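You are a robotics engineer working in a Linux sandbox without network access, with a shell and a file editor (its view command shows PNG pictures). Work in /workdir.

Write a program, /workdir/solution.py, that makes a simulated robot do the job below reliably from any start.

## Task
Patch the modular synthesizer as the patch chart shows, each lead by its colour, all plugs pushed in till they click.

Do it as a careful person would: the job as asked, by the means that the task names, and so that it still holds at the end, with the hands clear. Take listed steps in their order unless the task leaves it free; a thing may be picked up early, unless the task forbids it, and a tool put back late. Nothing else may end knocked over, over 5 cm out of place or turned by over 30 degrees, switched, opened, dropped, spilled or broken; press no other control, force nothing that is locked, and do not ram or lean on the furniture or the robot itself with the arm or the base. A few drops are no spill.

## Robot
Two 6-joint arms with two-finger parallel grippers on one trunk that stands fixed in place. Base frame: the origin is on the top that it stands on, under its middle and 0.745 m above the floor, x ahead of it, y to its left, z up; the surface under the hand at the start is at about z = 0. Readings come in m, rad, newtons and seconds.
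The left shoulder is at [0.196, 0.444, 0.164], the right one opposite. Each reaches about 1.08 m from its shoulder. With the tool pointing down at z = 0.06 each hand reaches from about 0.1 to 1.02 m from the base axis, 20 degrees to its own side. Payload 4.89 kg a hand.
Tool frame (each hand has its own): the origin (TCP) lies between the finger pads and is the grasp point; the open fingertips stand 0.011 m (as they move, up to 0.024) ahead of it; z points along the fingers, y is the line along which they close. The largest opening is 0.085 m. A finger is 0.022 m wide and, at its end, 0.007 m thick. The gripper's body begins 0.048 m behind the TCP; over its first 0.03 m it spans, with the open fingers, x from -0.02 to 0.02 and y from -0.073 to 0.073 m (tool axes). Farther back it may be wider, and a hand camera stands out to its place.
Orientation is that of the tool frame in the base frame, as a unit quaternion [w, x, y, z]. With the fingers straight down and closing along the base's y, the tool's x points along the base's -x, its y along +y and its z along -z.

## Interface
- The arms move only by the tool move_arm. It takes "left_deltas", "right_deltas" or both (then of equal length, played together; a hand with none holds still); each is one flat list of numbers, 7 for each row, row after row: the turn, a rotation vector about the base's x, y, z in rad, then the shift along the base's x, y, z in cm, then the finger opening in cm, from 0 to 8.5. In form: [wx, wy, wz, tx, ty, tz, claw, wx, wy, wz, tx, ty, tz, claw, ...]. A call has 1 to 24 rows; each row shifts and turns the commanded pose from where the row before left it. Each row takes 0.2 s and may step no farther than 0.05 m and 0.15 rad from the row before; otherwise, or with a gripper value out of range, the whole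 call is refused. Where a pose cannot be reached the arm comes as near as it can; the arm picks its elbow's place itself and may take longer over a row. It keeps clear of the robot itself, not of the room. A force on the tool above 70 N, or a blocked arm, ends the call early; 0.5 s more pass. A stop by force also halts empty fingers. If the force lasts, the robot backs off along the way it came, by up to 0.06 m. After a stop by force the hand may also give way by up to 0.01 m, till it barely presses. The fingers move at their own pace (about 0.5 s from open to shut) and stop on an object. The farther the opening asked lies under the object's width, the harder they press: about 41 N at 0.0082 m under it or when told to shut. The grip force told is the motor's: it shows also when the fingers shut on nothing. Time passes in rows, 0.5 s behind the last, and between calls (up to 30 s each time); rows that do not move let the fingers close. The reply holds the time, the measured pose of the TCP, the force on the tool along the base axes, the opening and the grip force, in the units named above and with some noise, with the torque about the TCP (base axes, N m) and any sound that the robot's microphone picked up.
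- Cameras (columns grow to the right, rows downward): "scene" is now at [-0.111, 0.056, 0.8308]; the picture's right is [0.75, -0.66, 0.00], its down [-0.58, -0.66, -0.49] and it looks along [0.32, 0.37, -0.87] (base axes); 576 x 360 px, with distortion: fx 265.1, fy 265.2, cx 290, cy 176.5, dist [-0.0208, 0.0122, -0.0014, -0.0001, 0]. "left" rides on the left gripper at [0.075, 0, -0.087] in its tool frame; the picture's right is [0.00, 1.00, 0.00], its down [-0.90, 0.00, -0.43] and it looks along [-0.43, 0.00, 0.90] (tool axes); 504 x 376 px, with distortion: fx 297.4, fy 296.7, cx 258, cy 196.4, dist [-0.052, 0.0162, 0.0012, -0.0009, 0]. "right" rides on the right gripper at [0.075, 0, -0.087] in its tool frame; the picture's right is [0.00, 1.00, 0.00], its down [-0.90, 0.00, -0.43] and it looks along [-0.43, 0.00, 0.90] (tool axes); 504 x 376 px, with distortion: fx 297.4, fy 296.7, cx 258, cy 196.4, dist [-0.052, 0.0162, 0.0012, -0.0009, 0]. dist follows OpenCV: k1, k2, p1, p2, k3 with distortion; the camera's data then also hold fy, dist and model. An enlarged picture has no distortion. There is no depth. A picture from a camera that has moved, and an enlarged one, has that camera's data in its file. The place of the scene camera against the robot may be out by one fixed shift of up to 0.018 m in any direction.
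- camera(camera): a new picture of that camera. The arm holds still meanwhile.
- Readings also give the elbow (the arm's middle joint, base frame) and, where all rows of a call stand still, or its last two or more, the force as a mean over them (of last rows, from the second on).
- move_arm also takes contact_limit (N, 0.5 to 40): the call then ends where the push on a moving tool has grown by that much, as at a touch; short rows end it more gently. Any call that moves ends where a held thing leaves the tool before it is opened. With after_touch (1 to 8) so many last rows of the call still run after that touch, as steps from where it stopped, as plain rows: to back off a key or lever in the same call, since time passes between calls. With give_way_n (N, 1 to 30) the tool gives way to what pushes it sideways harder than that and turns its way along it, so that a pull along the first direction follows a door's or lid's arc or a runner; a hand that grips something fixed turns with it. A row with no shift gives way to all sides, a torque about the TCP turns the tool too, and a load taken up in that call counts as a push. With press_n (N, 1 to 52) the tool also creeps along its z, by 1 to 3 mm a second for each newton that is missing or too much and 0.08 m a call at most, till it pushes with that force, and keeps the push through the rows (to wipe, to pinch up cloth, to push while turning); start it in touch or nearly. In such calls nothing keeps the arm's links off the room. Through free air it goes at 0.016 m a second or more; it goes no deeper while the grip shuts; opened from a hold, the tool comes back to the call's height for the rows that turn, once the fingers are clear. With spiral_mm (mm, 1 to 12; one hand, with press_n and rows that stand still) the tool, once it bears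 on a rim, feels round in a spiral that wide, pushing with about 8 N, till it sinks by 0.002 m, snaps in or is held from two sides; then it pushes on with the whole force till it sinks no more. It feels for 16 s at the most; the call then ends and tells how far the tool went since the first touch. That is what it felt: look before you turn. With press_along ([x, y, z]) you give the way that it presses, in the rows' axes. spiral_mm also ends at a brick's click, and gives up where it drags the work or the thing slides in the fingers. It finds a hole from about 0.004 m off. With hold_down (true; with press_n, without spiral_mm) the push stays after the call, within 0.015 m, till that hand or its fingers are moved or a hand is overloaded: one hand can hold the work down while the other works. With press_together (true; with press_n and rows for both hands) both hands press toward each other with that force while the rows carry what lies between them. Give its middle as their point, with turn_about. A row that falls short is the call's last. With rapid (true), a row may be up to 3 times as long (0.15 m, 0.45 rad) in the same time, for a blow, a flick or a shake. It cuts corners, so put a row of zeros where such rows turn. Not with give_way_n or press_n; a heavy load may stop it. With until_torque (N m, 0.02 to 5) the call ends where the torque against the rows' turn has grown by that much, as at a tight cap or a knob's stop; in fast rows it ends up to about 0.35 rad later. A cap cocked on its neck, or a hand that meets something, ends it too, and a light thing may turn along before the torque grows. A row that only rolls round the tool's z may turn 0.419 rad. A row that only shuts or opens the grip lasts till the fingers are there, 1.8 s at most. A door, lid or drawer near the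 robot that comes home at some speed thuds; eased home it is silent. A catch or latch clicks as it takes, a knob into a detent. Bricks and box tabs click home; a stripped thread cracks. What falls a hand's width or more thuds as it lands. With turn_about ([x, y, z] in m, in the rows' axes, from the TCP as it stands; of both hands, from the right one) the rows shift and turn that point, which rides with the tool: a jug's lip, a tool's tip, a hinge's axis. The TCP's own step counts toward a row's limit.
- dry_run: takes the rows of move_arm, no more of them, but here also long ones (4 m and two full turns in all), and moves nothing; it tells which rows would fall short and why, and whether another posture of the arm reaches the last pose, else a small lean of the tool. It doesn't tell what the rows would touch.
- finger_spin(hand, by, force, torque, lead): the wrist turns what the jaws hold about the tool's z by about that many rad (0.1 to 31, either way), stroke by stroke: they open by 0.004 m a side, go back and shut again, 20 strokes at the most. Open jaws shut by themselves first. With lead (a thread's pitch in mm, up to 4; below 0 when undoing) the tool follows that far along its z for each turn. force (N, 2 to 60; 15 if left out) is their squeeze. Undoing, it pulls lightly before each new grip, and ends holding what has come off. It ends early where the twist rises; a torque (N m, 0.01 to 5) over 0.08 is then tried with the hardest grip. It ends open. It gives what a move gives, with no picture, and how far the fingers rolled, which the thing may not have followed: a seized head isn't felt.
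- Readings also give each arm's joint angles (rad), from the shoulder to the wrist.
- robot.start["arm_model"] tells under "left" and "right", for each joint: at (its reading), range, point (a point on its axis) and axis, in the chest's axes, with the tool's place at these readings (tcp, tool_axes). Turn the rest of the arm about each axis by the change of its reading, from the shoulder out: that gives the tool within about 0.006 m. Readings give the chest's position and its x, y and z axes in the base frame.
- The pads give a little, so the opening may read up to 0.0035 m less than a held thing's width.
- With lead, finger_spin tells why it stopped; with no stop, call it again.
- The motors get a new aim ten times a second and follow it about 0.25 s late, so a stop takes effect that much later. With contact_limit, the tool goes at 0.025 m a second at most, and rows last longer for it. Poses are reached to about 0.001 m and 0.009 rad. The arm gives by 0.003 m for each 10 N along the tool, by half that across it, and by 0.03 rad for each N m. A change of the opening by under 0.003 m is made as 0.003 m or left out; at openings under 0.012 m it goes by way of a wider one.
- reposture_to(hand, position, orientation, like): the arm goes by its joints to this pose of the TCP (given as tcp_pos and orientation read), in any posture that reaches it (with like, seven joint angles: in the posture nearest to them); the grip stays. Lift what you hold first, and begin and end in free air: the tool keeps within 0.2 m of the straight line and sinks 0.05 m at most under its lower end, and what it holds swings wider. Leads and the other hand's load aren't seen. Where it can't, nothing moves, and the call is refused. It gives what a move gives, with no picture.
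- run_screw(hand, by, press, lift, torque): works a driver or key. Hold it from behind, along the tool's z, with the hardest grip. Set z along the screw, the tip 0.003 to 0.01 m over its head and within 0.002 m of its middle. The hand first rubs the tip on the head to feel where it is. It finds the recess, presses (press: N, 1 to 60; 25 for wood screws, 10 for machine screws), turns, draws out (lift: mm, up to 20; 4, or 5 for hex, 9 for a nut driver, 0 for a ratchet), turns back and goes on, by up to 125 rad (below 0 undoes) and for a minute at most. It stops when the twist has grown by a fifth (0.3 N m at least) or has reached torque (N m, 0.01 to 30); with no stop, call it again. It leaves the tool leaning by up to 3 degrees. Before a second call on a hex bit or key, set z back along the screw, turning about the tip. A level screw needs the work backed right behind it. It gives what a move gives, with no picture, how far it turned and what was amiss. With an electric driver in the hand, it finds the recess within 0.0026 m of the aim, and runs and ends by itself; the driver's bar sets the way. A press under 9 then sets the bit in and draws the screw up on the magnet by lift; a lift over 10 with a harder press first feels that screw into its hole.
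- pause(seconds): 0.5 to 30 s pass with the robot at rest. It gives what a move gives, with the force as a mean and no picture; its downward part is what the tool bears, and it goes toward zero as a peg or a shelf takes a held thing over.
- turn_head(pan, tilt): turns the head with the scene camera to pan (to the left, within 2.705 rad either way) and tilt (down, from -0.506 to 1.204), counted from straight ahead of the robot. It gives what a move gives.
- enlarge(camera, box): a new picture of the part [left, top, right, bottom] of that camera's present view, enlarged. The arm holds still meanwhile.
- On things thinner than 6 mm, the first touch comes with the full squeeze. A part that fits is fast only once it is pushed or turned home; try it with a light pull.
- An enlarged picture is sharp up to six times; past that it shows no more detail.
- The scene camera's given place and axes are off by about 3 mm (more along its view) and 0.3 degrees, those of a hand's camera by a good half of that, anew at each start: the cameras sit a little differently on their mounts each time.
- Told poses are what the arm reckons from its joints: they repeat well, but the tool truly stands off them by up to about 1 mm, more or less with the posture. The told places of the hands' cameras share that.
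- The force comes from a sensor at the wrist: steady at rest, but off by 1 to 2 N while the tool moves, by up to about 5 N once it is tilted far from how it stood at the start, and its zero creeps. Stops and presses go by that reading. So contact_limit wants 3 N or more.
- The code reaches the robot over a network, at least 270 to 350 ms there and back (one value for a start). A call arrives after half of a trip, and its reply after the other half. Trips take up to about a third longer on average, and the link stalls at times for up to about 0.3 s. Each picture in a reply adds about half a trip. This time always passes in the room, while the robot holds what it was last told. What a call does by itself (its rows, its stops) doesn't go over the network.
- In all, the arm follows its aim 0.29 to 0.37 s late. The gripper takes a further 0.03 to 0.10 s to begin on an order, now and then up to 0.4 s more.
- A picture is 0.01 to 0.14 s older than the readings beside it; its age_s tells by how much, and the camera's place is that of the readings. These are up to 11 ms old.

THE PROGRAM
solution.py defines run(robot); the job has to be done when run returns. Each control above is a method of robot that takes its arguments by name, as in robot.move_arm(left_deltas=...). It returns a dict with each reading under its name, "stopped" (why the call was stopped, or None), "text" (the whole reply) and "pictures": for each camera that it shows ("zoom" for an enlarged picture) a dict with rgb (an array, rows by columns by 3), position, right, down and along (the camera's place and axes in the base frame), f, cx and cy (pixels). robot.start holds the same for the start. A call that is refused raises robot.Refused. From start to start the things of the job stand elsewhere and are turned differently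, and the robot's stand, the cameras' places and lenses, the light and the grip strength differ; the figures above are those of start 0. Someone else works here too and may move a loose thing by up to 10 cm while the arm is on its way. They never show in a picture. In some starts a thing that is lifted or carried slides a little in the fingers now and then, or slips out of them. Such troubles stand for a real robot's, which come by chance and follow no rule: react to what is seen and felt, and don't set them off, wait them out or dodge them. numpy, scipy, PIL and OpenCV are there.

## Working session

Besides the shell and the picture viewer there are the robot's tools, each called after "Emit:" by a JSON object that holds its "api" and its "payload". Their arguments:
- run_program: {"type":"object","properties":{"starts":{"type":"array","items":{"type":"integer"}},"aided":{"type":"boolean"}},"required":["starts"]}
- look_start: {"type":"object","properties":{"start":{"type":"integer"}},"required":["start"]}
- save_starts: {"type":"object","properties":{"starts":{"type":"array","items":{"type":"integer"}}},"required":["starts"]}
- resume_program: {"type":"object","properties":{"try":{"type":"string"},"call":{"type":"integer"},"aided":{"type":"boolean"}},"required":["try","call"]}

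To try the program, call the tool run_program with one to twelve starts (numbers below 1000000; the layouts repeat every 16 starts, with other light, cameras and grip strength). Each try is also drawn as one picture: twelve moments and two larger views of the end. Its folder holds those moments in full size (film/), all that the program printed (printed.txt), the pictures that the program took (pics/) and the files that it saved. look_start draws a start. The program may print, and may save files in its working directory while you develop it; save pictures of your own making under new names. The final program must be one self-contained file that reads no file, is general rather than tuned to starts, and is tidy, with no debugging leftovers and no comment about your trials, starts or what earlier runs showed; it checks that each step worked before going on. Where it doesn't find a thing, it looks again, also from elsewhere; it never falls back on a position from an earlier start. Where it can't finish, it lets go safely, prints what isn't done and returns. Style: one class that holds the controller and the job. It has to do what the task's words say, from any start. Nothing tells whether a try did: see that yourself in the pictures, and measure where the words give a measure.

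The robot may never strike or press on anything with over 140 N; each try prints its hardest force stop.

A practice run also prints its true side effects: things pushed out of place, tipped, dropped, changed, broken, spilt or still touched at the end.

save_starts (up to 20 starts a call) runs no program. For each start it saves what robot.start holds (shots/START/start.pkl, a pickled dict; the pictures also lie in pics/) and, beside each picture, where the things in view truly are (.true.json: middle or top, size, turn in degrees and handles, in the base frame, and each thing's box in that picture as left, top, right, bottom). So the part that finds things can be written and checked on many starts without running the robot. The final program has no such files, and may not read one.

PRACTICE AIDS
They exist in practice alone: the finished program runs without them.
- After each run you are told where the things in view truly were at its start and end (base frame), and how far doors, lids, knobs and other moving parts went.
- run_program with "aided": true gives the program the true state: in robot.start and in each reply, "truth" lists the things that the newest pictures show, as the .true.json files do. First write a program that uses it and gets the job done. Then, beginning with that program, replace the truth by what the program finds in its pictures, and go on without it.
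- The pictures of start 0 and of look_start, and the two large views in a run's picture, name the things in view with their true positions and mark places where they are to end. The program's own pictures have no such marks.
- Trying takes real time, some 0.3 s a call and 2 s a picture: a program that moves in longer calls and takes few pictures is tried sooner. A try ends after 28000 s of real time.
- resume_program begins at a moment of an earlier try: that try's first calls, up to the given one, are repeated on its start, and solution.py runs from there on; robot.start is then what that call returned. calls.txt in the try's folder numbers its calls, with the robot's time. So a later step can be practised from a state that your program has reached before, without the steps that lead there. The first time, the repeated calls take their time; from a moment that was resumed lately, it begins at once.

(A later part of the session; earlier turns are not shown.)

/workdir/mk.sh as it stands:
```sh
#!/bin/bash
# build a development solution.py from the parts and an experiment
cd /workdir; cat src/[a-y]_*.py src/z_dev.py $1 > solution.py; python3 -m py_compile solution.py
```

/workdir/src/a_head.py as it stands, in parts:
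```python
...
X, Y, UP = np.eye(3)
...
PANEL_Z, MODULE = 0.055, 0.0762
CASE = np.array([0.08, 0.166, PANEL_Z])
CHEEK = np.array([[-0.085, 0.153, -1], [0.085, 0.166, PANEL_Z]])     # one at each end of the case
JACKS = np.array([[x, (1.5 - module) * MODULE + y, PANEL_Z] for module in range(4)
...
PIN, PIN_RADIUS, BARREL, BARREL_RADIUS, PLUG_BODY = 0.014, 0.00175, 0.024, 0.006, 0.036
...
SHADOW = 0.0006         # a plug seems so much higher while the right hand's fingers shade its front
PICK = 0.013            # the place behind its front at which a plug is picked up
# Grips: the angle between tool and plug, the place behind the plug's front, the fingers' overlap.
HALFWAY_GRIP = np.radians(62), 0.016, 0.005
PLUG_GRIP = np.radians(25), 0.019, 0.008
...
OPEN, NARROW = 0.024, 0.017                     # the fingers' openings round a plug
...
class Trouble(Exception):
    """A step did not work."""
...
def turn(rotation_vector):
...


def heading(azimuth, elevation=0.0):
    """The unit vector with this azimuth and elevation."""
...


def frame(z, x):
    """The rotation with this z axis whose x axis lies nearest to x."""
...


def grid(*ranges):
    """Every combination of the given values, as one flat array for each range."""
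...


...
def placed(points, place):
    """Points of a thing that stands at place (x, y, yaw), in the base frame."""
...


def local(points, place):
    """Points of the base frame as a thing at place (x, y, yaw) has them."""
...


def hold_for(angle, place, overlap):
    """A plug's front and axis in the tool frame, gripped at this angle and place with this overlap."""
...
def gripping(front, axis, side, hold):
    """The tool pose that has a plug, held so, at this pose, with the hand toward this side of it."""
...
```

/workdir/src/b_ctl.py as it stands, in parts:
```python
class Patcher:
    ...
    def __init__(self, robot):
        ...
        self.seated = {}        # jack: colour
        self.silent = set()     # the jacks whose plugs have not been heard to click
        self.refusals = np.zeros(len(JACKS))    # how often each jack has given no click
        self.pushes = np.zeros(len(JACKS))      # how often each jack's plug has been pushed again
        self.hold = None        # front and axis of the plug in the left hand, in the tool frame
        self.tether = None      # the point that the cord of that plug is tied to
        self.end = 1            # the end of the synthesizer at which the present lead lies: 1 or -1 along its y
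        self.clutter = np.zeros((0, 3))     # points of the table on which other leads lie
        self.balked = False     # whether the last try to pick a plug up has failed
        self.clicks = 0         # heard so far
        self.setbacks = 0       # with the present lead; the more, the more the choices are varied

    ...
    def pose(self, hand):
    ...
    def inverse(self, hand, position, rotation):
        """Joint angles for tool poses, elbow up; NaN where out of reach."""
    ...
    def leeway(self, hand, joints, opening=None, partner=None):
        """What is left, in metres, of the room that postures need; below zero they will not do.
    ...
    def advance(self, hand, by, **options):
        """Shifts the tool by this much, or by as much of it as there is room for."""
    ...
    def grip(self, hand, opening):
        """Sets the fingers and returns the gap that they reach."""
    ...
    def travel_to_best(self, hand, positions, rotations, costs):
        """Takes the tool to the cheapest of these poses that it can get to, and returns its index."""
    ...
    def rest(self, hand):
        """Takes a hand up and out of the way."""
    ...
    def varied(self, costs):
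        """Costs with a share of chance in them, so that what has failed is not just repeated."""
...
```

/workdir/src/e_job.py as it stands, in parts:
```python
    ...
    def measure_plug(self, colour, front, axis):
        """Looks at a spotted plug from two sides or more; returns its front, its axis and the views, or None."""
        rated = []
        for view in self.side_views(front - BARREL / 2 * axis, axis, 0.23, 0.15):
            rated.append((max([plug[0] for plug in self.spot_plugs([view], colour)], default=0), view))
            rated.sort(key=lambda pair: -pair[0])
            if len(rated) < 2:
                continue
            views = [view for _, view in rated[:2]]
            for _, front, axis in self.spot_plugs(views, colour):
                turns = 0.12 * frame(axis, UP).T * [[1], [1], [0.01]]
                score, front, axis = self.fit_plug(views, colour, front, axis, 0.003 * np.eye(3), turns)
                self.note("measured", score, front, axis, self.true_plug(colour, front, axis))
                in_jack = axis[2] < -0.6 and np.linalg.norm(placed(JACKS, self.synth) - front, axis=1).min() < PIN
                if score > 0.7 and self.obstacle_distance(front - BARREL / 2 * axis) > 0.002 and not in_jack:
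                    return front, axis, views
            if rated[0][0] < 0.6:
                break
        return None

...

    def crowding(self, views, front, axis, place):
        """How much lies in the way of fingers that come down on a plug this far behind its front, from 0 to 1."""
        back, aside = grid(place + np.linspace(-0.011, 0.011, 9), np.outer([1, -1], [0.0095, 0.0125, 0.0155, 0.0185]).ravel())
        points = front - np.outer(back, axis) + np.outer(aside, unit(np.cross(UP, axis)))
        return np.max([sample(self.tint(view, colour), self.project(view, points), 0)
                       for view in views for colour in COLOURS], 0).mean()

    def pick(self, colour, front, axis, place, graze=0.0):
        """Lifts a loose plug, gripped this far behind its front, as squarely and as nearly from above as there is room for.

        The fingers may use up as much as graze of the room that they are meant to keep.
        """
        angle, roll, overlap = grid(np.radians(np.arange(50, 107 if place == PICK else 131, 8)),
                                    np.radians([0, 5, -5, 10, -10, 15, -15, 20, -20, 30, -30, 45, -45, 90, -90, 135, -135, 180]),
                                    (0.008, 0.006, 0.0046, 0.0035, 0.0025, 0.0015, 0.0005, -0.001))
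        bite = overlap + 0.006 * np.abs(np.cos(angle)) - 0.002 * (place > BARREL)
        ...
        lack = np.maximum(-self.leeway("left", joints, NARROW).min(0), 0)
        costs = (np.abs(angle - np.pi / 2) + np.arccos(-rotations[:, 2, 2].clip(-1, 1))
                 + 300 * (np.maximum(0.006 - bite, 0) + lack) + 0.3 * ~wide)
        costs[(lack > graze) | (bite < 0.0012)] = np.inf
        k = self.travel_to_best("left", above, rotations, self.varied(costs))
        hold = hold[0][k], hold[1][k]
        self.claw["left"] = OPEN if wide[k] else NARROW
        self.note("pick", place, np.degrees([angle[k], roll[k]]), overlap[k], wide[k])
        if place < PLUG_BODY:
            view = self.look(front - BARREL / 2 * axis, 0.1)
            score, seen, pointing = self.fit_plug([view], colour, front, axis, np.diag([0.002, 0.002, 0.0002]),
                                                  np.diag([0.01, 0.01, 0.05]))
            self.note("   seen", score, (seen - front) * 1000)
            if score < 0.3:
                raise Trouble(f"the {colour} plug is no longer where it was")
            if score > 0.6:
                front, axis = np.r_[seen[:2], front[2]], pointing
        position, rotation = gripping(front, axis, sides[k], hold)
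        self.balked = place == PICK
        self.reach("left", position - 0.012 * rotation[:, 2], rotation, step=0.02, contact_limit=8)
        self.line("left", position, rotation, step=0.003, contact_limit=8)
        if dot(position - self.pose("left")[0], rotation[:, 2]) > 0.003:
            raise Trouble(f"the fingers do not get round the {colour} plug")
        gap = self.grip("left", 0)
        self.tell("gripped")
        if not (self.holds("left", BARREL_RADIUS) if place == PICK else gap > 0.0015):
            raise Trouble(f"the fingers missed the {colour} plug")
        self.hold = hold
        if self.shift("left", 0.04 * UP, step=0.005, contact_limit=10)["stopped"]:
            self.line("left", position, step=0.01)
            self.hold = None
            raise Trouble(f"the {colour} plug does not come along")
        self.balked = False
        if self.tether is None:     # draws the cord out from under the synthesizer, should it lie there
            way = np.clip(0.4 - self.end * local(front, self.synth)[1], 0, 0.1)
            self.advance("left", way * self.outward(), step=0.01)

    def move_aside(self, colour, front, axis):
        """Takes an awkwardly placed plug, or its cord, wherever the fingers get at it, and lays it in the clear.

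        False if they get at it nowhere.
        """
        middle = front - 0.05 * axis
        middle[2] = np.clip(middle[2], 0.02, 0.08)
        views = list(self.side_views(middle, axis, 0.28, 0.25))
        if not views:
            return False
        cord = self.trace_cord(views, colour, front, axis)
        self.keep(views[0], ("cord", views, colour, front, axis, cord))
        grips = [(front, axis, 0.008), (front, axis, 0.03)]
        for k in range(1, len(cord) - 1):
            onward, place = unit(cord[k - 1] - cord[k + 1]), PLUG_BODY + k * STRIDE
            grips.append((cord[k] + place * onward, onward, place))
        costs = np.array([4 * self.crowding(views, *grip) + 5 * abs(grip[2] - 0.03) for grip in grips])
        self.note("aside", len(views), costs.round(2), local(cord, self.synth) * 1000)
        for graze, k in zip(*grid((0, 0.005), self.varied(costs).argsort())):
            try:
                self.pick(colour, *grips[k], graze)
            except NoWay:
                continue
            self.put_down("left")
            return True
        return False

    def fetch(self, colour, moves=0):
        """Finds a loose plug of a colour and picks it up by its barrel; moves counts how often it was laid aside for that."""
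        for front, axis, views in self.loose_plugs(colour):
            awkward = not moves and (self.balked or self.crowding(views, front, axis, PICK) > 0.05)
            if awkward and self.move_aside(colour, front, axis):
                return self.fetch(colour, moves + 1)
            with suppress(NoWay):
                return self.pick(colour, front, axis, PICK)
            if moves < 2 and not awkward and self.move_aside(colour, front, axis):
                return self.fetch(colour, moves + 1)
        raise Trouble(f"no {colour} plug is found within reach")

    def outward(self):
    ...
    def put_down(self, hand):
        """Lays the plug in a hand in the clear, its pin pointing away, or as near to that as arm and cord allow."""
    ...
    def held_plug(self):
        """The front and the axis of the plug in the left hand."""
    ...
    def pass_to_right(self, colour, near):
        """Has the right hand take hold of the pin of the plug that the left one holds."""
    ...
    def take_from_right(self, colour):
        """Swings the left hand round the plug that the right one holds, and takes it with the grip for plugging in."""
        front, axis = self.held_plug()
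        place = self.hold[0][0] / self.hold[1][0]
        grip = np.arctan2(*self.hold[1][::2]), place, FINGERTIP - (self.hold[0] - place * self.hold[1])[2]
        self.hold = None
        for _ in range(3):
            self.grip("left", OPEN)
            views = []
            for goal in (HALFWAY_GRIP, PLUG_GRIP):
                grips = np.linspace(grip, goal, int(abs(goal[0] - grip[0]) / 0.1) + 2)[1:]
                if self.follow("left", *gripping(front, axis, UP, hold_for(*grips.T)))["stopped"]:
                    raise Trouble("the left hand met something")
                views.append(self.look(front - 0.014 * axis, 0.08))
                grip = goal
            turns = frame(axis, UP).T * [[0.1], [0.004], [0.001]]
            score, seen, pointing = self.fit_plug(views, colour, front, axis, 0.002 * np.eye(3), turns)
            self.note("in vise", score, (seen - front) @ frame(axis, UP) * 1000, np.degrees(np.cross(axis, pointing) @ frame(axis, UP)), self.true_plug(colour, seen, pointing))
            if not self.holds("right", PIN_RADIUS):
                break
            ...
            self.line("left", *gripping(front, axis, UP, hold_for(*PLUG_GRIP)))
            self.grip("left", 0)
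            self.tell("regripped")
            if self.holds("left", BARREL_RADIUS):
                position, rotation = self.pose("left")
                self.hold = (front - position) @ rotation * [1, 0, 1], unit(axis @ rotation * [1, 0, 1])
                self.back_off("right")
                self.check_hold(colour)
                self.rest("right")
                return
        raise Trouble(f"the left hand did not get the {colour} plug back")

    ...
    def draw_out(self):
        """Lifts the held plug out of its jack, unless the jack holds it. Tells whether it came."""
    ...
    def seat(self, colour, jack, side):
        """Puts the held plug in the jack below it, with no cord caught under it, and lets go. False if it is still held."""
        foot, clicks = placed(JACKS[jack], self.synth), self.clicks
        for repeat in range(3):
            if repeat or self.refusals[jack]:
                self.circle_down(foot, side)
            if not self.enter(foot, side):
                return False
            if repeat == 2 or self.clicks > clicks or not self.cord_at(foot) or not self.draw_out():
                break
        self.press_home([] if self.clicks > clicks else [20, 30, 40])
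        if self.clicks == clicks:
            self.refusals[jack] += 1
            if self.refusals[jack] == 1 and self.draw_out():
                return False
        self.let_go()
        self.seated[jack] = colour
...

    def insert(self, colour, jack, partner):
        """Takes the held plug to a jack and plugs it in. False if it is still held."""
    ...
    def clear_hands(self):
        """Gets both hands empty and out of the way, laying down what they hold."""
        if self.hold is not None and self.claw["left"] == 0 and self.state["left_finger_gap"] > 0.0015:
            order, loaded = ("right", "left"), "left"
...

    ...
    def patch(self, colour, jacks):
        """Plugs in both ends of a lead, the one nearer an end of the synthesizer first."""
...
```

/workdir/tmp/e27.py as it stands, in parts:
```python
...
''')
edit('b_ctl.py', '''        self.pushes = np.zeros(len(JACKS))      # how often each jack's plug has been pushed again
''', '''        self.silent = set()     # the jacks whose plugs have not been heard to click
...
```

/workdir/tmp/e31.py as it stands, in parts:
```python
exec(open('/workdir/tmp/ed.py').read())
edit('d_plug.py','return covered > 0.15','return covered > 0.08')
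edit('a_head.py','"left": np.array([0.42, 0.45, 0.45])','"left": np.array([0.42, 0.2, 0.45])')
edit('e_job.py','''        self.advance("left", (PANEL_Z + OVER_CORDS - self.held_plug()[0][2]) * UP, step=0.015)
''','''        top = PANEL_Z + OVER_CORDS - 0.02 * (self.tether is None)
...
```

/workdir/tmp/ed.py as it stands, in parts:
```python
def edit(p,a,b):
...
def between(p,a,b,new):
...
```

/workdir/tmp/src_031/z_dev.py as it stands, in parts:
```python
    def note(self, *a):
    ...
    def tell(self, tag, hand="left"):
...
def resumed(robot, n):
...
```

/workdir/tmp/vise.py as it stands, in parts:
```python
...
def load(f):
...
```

```bash
cd /workdir && python3 - <<'E'
exec(open('tmp/ed.py').read())
edit('a_head.py','[0.085, 0.166, PANEL_Z]])     # one','[0.085, 0.166, 0.06]])     # one')
edit('b_ctl.py','''        self.balked = False     # whether the last try to pick a plug up has failed
''','''        self.balked = False     # whether the last try to pick a plug up has failed
        self.tried = np.zeros((0, 3))       # points at which the fingers have gone for a lead
''')
between('e_job.py','    def pick(self, colour, front, axis, place, graze','        if place < PLUG_BODY:','''    def grasps(self, front, axis, place):
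        """The ways to grip a loose plug this far behind its front: the hand's sides, the holds, the openings, the costs.

        The best are square to the plug and from above. To move a plug aside, the fingers may graze what is next to it.
        """
        steepest, graze = (106, 0) if place == PICK else (130, 0.005)
        angle, roll, overlap = grid(np.radians(np.arange(50, steepest + 1, 8)),
                                    np.radians([0, 5, -5, 10, -10, 15, -15, 20, -20, 30, -30, 45, -45, 90, -90, 135, -135, 180]),
                                    (0.008, 0.006, 0.0046, 0.0035, 0.0025, 0.0015, 0.0005, -0.001))
        bite = overlap + 0.006 * np.abs(np.cos(angle)) - 0.002 * (place > BARREL)
        holds = hold_for(angle, place, overlap)
        sides = turn(roll[:, None] * axis) @ frame(axis, UP)[:, 0]
        positions, rotations = gripping(front, axis, sides, holds)
        joints = self.inverse("left", np.array([positions, positions - APPROACH * rotations[..., 2]]), np.array([rotations] * 2))
        wide = self.leeway("left", joints, OPEN).min(0) > 0
        lack = np.maximum(-self.leeway("left", joints, NARROW).min(0), 0)
        costs = (np.abs(angle - np.pi / 2) + np.arccos(-rotations[:, 2, 2].clip(-1, 1))
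                 + 300 * (np.maximum(0.006 - bite, 0) + lack) + 0.3 * ~wide + 2 * (lack > 0))
        return sides, holds, np.where(wide, OPEN, NARROW), np.where((lack > graze) | (bite < 0.0012), np.inf, costs)

    def pick(self, colour, front, axis, place):
        """Lifts a loose plug off the table, gripped this far behind its front."""
        sides, holds, openings, costs = self.grasps(front, axis, place)
        positions, rotations = gripping(front, axis, sides, holds)
        k = self.travel_to_best("left", positions - APPROACH * rotations[..., 2], rotations, self.varied(costs))
        hold, self.claw["left"] = (holds[0][k], holds[1][k]), openings[k]
        self.note("pick", place, np.degrees(np.arctan2(*hold[1][::2])), sides[k], hold[0], openings[k], costs[k])
''')
edit('a_head.py','PICK = 0.013            # the place behind its front at which a plug is picked up\n','PICK = 0.013            # the place behind its front at which a plug is picked up\nAPPROACH = 0.07         # the last stretch toward it is straight\n')
edit('e_job.py','''        self.balked = place == PICK
''','''        self.balked, self.tried = place == PICK, np.vstack([self.tried, front - place * axis])
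''')
edit('e_job.py','''            self.advance("left", way * self.outward(), step=0.01)
''','''            self.advance("left", way * self.outward(), step=0.01)
        if place == PICK:
            self.lift(-axis)

    def lift(self, cord):
        """Raises the held plug gently; its cord runs off this way. One that is caught under the case is led off the corners."""
        def rise(height, **options):
            return self.advance("left", (height - self.pose("left")[0][2]) * UP, step=0.01, **options)

        limit = 4 + 2 * self.setbacks
        for x in np.copysign(0.13, cord @ heading(self.synth[2])) * np.array([1, 0, -1]):
            stopped = rise(0.2, contact_limit=limit)["stopped"]
            self.tell("lifted")
            if not stopped or not self.holds("left", BARREL_RADIUS):
                return
            rise(0.06)
            self.advance("left", placed(np.array([x, 0.23 * self.end, 0.06]), self.synth) - self.pose("left")[0], contact_limit=limit)
            self.tell("led off")
        raise Trouble("a cord is caught")
''')
between('e_job.py','        costs = np.array([4 * self.crowding(views, *grip)','    def fetch(','''        costs = np.array([4 * self.crowding(views, *grip) + 5 * abs(grip[2] - 0.03) + 0.5 * self.grasps(*grip)[-1].min() for grip in grips])
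        points = np.array([front - place * axis for front, axis, place in grips])
        costs += (np.linalg.norm(points[:, None] - self.tried, axis=-1) < 0.012).sum(1)
        self.note("aside", len(views), costs.round(2), local(cord, self.synth) * 1000)
        for k in self.varied(costs).argsort()[:np.isfinite(costs).sum()]:
            try:
                self.pick(colour, *grips[k])
            except NoWay:
                continue
            self.put_down("left")
            return True
        return False

''')
edit('e_job.py','''            if rated[0][0] < 0.6:
''','''            if rated[0][0] < 0.6 - 0.05 * self.setbacks:
''')
edit('e_job.py','''        """Swings the left hand round the plug that the right one holds, and takes it with the grip for plugging in."""
        front, axis = self.held_plug()
''','''        """Swings the left hand round the plug that the right one holds, and takes it with the grip for plugging in.

        Tells whether the plug stood where it was meant to; if not, it may be askew in the fingers.
        """
        front, axis = self.held_plug()
        meant = front
''')
edit('e_job.py','''                self.rest("right")
                return
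''','''                self.rest("right")
                return np.linalg.norm(front - meant) < 0.0035
''')
edit('e_job.py','''        for _ in range(3):
            self.pass_to_right(colour, near)
            self.take_from_right(colour)
            if self.insert(colour, jack, partner):
                return
''','''        for repeat in range(3):
            self.pass_to_right(colour, near)
            square = self.take_from_right(colour)
            if (square or repeat) and self.insert(colour, jack, partner):
                return
''')
edit('e_job.py','''            if self.refusals[jack] == 1 and self.draw_out():
                return False
''','''            if self.held_plug()[0][2] > PANEL_Z + PIN / 2 or (self.refusals[jack] == 1 and self.draw_out()):
                return False
''')
E
cat > exp8.py <<'E'

CASES=[('029_start48',224,'yellow',[1,6]),('033_start64',538,'green',[7,10]),('033_start64',380,'green',[7,10]),('033_start79',472,'green',[7,10])]
def run(robot):
    def t(c): return abs(float([l for l in open(f'/workdir/runs/{c[0]}/log.txt') if l.strip().endswith(f'call {c[1]}')][0][1:].split(']')[0])-robot.start['time'])
    r,call,colour,jacks=min(CASES,key=t)
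    c=resumed(robot,int(r.split('start')[1])); c.__dict__.update(pickle.load(open(f'/workdir/runs/{r}/state{call}.pkl','rb')))
    c.save=lambda:None
    try: c.patch(colour,jacks); c.clear_hands()
    except Capped: print('CAPPED',c.seated)
E
./mk.sh exp8.py
```

```text
(no output)
```

Emit:
{"api": "resume_program", "payload": {"try": "033_start79", "call": 472, "aided": true}}

```text
start 79: the program ran to its end; ended at 905 s after 65 calls; force stops 0; side effects: none; picture: runs/035_start79/film.png
truly, at the start (base frame, m): red synthesizer lead middle [0.203, 0.616, 0.003]; red jack plug middle [0.237, 0.707, 0.006], turned 145.0 degrees; red jack plug middle [0.279, 0.676, 0.006], turned -36.0 degrees; yellow synthesizer lead middle [0.507, 0.683, 0.003]; yellow jack plug middle [0.436, 0.75, 0.006], turned -149.0 degrees; yellow jack plug middle [0.481, 0.777, 0.006], turned -148.0 degrees; green synthesizer lead middle [0.319, 0.231, 0.002]; green jack plug middle [0.267, 0.165, 0.006], turned -4.0 degrees; green jack plug middle [0.319, 0.162, 0.006], turned 177.0 degrees; longest diffuser block middle [0.315, -0.125, 0.048], turned -90.0 degrees; modular synthesizer middle [0.308, 0.402, 0.034], turned -85.0 degrees; patch chart middle [0.551, 0.376, 0.133], turned -93.0 degrees; long diffuser block middle [0.24, -0.125, 0.037], turned -90.0 degrees; medium diffuser block middle [0.39, -0.2, 0.026], turned -90.0 degrees; medium diffuser block middle [0.315, -0.2, 0.026], turned -90.0 degrees; long diffuser block middle [0.24, -0.2, 0.037], turned -90.0 degrees
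truly, at the end (base frame, m): red synthesizer lead middle [0.287, 0.499, 0.105]; red jack plug middle [0.293, 0.534, 0.066], turned -176.0 degrees; red jack plug middle [0.3, 0.458, 0.066], turned 63.0 degrees; yellow synthesizer lead middle [0.247, 0.446, 0.089]; yellow jack plug middle [0.275, 0.494, 0.066], turned 145.0 degrees; yellow jack plug middle [0.306, 0.382, 0.066], turned 106.0 degrees; blue synthesizer lead middle [0.327, 0.374, 0.088]; green synthesizer lead middle [0.29, 0.313, 0.131]; green jack plug middle [0.287, 0.342, 0.066], turned -82.0 degrees; green jack plug middle [0.293, 0.267, 0.066], turned -37.0 degrees; long diffuser block middle [0.39, -0.275, 0.037], turned -90.0 degrees; longest diffuser block middle [0.315, -0.125, 0.048], turned -90.0 degrees; medium diffuser block middle [0.39, -0.2, 0.026], turned -90.0 degrees; patch chart middle [0.551, 0.376, 0.133], turned -93.0 degrees; medium diffuser block middle [0.315, -0.2, 0.026], turned -90.0 degrees; medium diffuser block middle [0.315, -0.275, 0.026], turned -90.0 degrees
```

```bash
cd /workdir && cut -c1-260 runs/035_start79/log.txt
```

```text
[783] ===== green 7
[789] panel [306.4384 400.1843  80.3653] 13 13 0.0779
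[789] legend [1. 1. 1. 1.]
[795] spotted [(0.94, [0.347, 0.195, 0.006])]
[802] measured 1.0 [0.3495 0.1953 0.0061] [-0.6074 -0.7943  0.0075] ('true-est', [-1.2, -1.1, -0.0], 'tilt', 90, 90)
[807] pick 0.013 98.0 [ 0.0738 -0.047   0.9962] [0.0129 0.     0.0212] 0.024 1.3973
[807]    seen 1.0 [-0.2517 -0.6823 -0.0531]
[814] gripped [0.3569 0.2013 0.0284] F [0.3, -0.3, 0.2] T [0.06, 0.05, 0.03] gap 0.0118 31.7 []
[819] lifted [0.3573 0.2016 0.0983] F [0.0, -0.4, -1.3] T [0.05, -0.02, 0.01] gap 0.0118 31.4 ["stopped in row 5 (left hand): the force on the tool changed by as much as was asked; the commanded pose now lies on the row's line, as far along as the tool got"]
[825] led off [0.4347 0.1855 0.0598] F [-0.6, -0.3, 0.4] T [0.08, 0.0, 0.03] gap 0.0118 31.8 []
[831] lifted [0.4347 0.1852 0.1991] F [-0.1, -0.3, -0.5] T [0.07, 0.02, 0.01] gap 0.0118 31.6 []
[834] vise [0.3  0.26 0.24] [-0.2559 -0.9551  0.1494]
[839] held -0.4 0.7911 ('true-est(tool)', [0.3, -0.3, -0.2], 'tilt', 100, 99)
[845] vise [0.2926 0.2328 0.2438] F [1.1, 1.4, -0.8] T [0.21, -0.05, 0.1] gap 0.0034 27.2 []
[851] in vise 1.0 [ 0.654  -0.1071  0.1028] [-0.2163  0.0662  0.    ] ('true-est', [0.2, -1.2, -0.1], 'tilt', 99, 99)
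[854] regripped [0.3091 0.2927 0.2403] F [-3.3, -0.7, 0.4] T [0.14, -0.15, 0.34] gap 0.0118 32.1 []
[857] held 0.7 0.9055 ('true-est(tool)', [-0.1, -0.4, 1.1], 'tilt', 99, 99)
[874] side 54.0
[874] panel [306.5099 401.5622  84.5277] 5 6 0.0843
[874] held 0.7 0.8947 ('true-est(tool)', [0.8, 0.3, 1.3], 'tilt', 5, 0)
[876] held 0.8 0.7845 ('true-est(tool)', [0.5, -0.7, 1.6], 'tilt', 4, 0)
[878] hover [0.2864 0.3425 0.055 ] ('true-est', [0.6, 0.5, -2.0], 'tilt', 5, 0)
[880] entered [0.2905 0.3478 0.1036] F [-0.9, -1.0, 0.6] T [0.16, -0.08, -0.02] gap 0.0118 31.8 ["stopped in row 6 (left hand): the force on the tool changed by as much as was asked; the commanded pose now lies on the row's line, as far along as the tool got"]
[886] pressed 12 {'spiral_mm': 4} [0.2904 0.3478 0.0941] F [-0.2, -0.1, -0.3] T [0.08, -0.04, 0.0] gap 0.0118 31.5 ['the left tool went since the first touch: [0.0, -0.0001, -0.0093]', 'stopped in row 7 (left hand): it sank and bears again, or is held from two
[886] cord at 0 0.0057
[889] pressed 20 {} [0.291  0.3485 0.0894] F [-4.7, -2.4, 21.0] T [-0.14, 0.16, -0.01] gap 0.0118 31.7 ['heard: snap']
[891] pressed 4 {} [0.2907 0.3483 0.0895] F [-1.3, -0.9, 3.6] T [0.06, -0.04, 0.01] gap 0.0118 31.5 []
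```

Emit:
{"api": "resume_program", "payload": {"try": "033_start64", "call": 538, "aided": true}}

```text
start 64: the program ran to its end; ended at 1107 s after 66 calls; force stops 0; side effects: none; picture: runs/036_start64/film.png
truly, at the start (base frame, m): red synthesizer lead middle [0.126, 0.633, 0.003]; red jack plug middle [0.132, 0.729, 0.006], turned 162.0 degrees; red jack plug middle [0.181, 0.712, 0.006], turned -19.0 degrees; yellow synthesizer lead middle [0.337, 0.588, 0.002]; yellow jack plug middle [0.33, 0.675, 0.006], turned 164.0 degrees; yellow jack plug middle [0.38, 0.66, 0.006], turned -17.0 degrees; green synthesizer lead middle [0.363, 0.263, 0.003]; green jack plug middle [0.376, 0.166, 0.006], turned 24.0 degrees; green jack plug middle [0.423, 0.188, 0.006], turned 22.0 degrees; patch chart middle [0.554, 0.473, 0.133], turned -86.0 degrees; longest diffuser block middle [0.315, -0.125, 0.048], turned -90.0 degrees; medium diffuser block middle [0.39, -0.2, 0.026], turned -90.0 degrees; long diffuser block middle [0.24, -0.125, 0.037], turned -90.0 degrees; medium diffuser block middle [0.315, -0.2, 0.026], turned -90.0 degrees; long diffuser block middle [0.39, -0.275, 0.037], turned -90.0 degrees; long diffuser block middle [0.24, -0.2, 0.037], turned -90.0 degrees
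truly, at the end (base frame, m): red synthesizer lead middle [0.245, 0.501, 0.08]; red jack plug middle [0.287, 0.545, 0.066], turned -172.0 degrees; yellow synthesizer lead middle [0.211, 0.456, 0.086]; yellow jack plug middle [0.259, 0.511, 0.066], turned -137.0 degrees; yellow jack plug middle [0.26, 0.395, 0.066], turned 135.0 degrees; blue synthesizer lead middle [0.264, 0.393, 0.135]; blue jack plug middle [0.246, 0.437, 0.066], turned -125.0 degrees; green synthesizer lead middle [0.229, 0.344, 0.113]; green jack plug middle [0.219, 0.287, 0.066], turned 26.0 degrees; long diffuser block middle [0.39, -0.275, 0.037], turned -90.0 degrees; longest diffuser block middle [0.315, -0.125, 0.048], turned -90.0 degrees; medium diffuser block middle [0.39, -0.2, 0.026], turned -90.0 degrees; medium diffuser block middle [0.315, -0.2, 0.026], turned -90.0 degrees; medium diffuser block middle [0.315, -0.275, 0.026], turned -90.0 degrees; long diffuser block middle [0.24, -0.2, 0.037], turned -90.0 degrees
```

```bash
cd /workdir && cut -c1-200 runs/036_start64/log.txt | head -24; python3 - <<'E'
exec(open('tmp/ed.py').read())
edit('e_job.py','''        if place == PICK:
            self.lift(-axis)
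''','''        self.lift(-axis)
''')
edit('e_job.py','''            if not stopped or not self.holds("left", BARREL_RADIUS):
                return
''','''            if not stopped or not self.has_lead():
                return
''')
edit('e_job.py','''    def crowding(self''','''    def has_lead(self):
        """Whether the left hand's fingers are shut on any part of a lead."""
        return self.claw["left"] == 0 and self.state["left_finger_gap"] > 0.0015

    def crowding(self''')
edit('e_job.py','''        gap = self.grip("left", 0)
        self.tell("gripped")
        if not (self.holds("left", BARREL_RADIUS) if place == PICK else gap > 0.0015):''','''        self.grip("left", 0)
        self.tell("gripped")
        if not (self.holds("left", BARREL_RADIUS) if place == PICK else self.has_lead()):''')
edit('e_job.py','''        if self.hold is not None and self.claw["left"] == 0 and self.state["left_finger_gap"] > 0.0015:''','''        if self.hold is not None and self.has_lead():''')
edit('z_dev.py','CAP = 3','CAP = 8')
edit('z_dev.py','> 1800','> 3000')
E
./mk.sh exp5.py
```

```text
[991] ===== green 10
[994] panel [ 267.4071  415.3615 -172.8566] 11 11 0.2764
[994] legend [1. 1. 1. 1.]
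[1000] spotted [(0.63, [0.192, 0.255, 0.006])]
[1006] spotted [(0.82, [0.198, 0.252, 0.006])]
[1013] measured 0.8799 [0.198  0.2512 0.0115] [-0.6822  0.1106 -0.7227] ('true-est', [-0.5, 0.0, -0.5], 'tilt', 42, 44)
[1020] pick 0.013 50.0 [-0.1601 -0.9871 -0.    ] [0.01   0.     0.0339] 0.024 2.7288
[1020]    seen 1.0 [ 0.8805 -3.223   0.0704]
[1027] gripped [0.2151 0.2268 0.035 ] F [1.6, -1.0, -1.2] T [0.26, 0.17, 0.09] gap 0.012 41.1 []
[1036] lifted [0.2151 0.2271 0.2003] F [0.7, -0.3, -1.7] T [0.17, 0.06, -0.02] gap 0.012 40.7 []
[1042] vise [0.32 0.35 0.24] [ 0.     -0.9888  0.1494]
[1047] held 1.0 0.7036 ('true-est(tool)', [-1.2, -0.6, 3.0], 'tilt', 94, 99)
[1053] vise [0.3205 0.3226 0.243 ] F [2.6, 1.0, 3.7] T [-0.67, 0.05, 0.35] gap 0.0036 35.6 []
[1059] in vise 1.0 [ 0.7743 -0.0559  0.1957] [ 0.4147  0.1124 -0.    ] ('true-est', [0.6, -1.3, -2.0], 'tilt', 99, 99)
[1063] regripped [0.3203 0.385  0.2415] F [-4.9, -1.2, 1.9] T [0.27, -0.18, 0.67] gap 0.012 40.4 ['the left upper arm leant on something, up to 5 N']
[1066] held 0.9 0.862 ('true-est(tool)', [-0.9, -0.5, 1.5], 'tilt', 99, 99)
[1079] side -60.0
[1079] panel [ 267.1606  414.9261 -171.9314] 5 6 0.1779
[1079] held 0.3 0.8517 ('true-est(tool)', [-0.3, 0.6, 1.4], 'tilt', 1, 0)
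[1082] held 0.4 0.9371 ('true-est(tool)', [-0.9, 1.0, 1.9], 'tilt', 1, 0)
[1084] hover [0.2197 0.2878 0.055 ] ('true-est', [-1.7, 1.2, -3.0], 'tilt', 1, 0)
[1087] entered [0.2235 0.2809 0.0995] F [1.0, -1.7, -0.8] T [0.01, -0.08, -0.07] gap 0.012 40.6 ["stopped in row 11 (left hand): the force on the tool changed by as much as was asked; the commanded po
[1087] cord at 0 0.0105
[1090] pressed 20 {} [0.2238 0.2806 0.0907] F [-3.8, -1.0, 22.1] T [0.23, 0.31, 0.04] gap 0.012 40.8 ['heard: snap']
```

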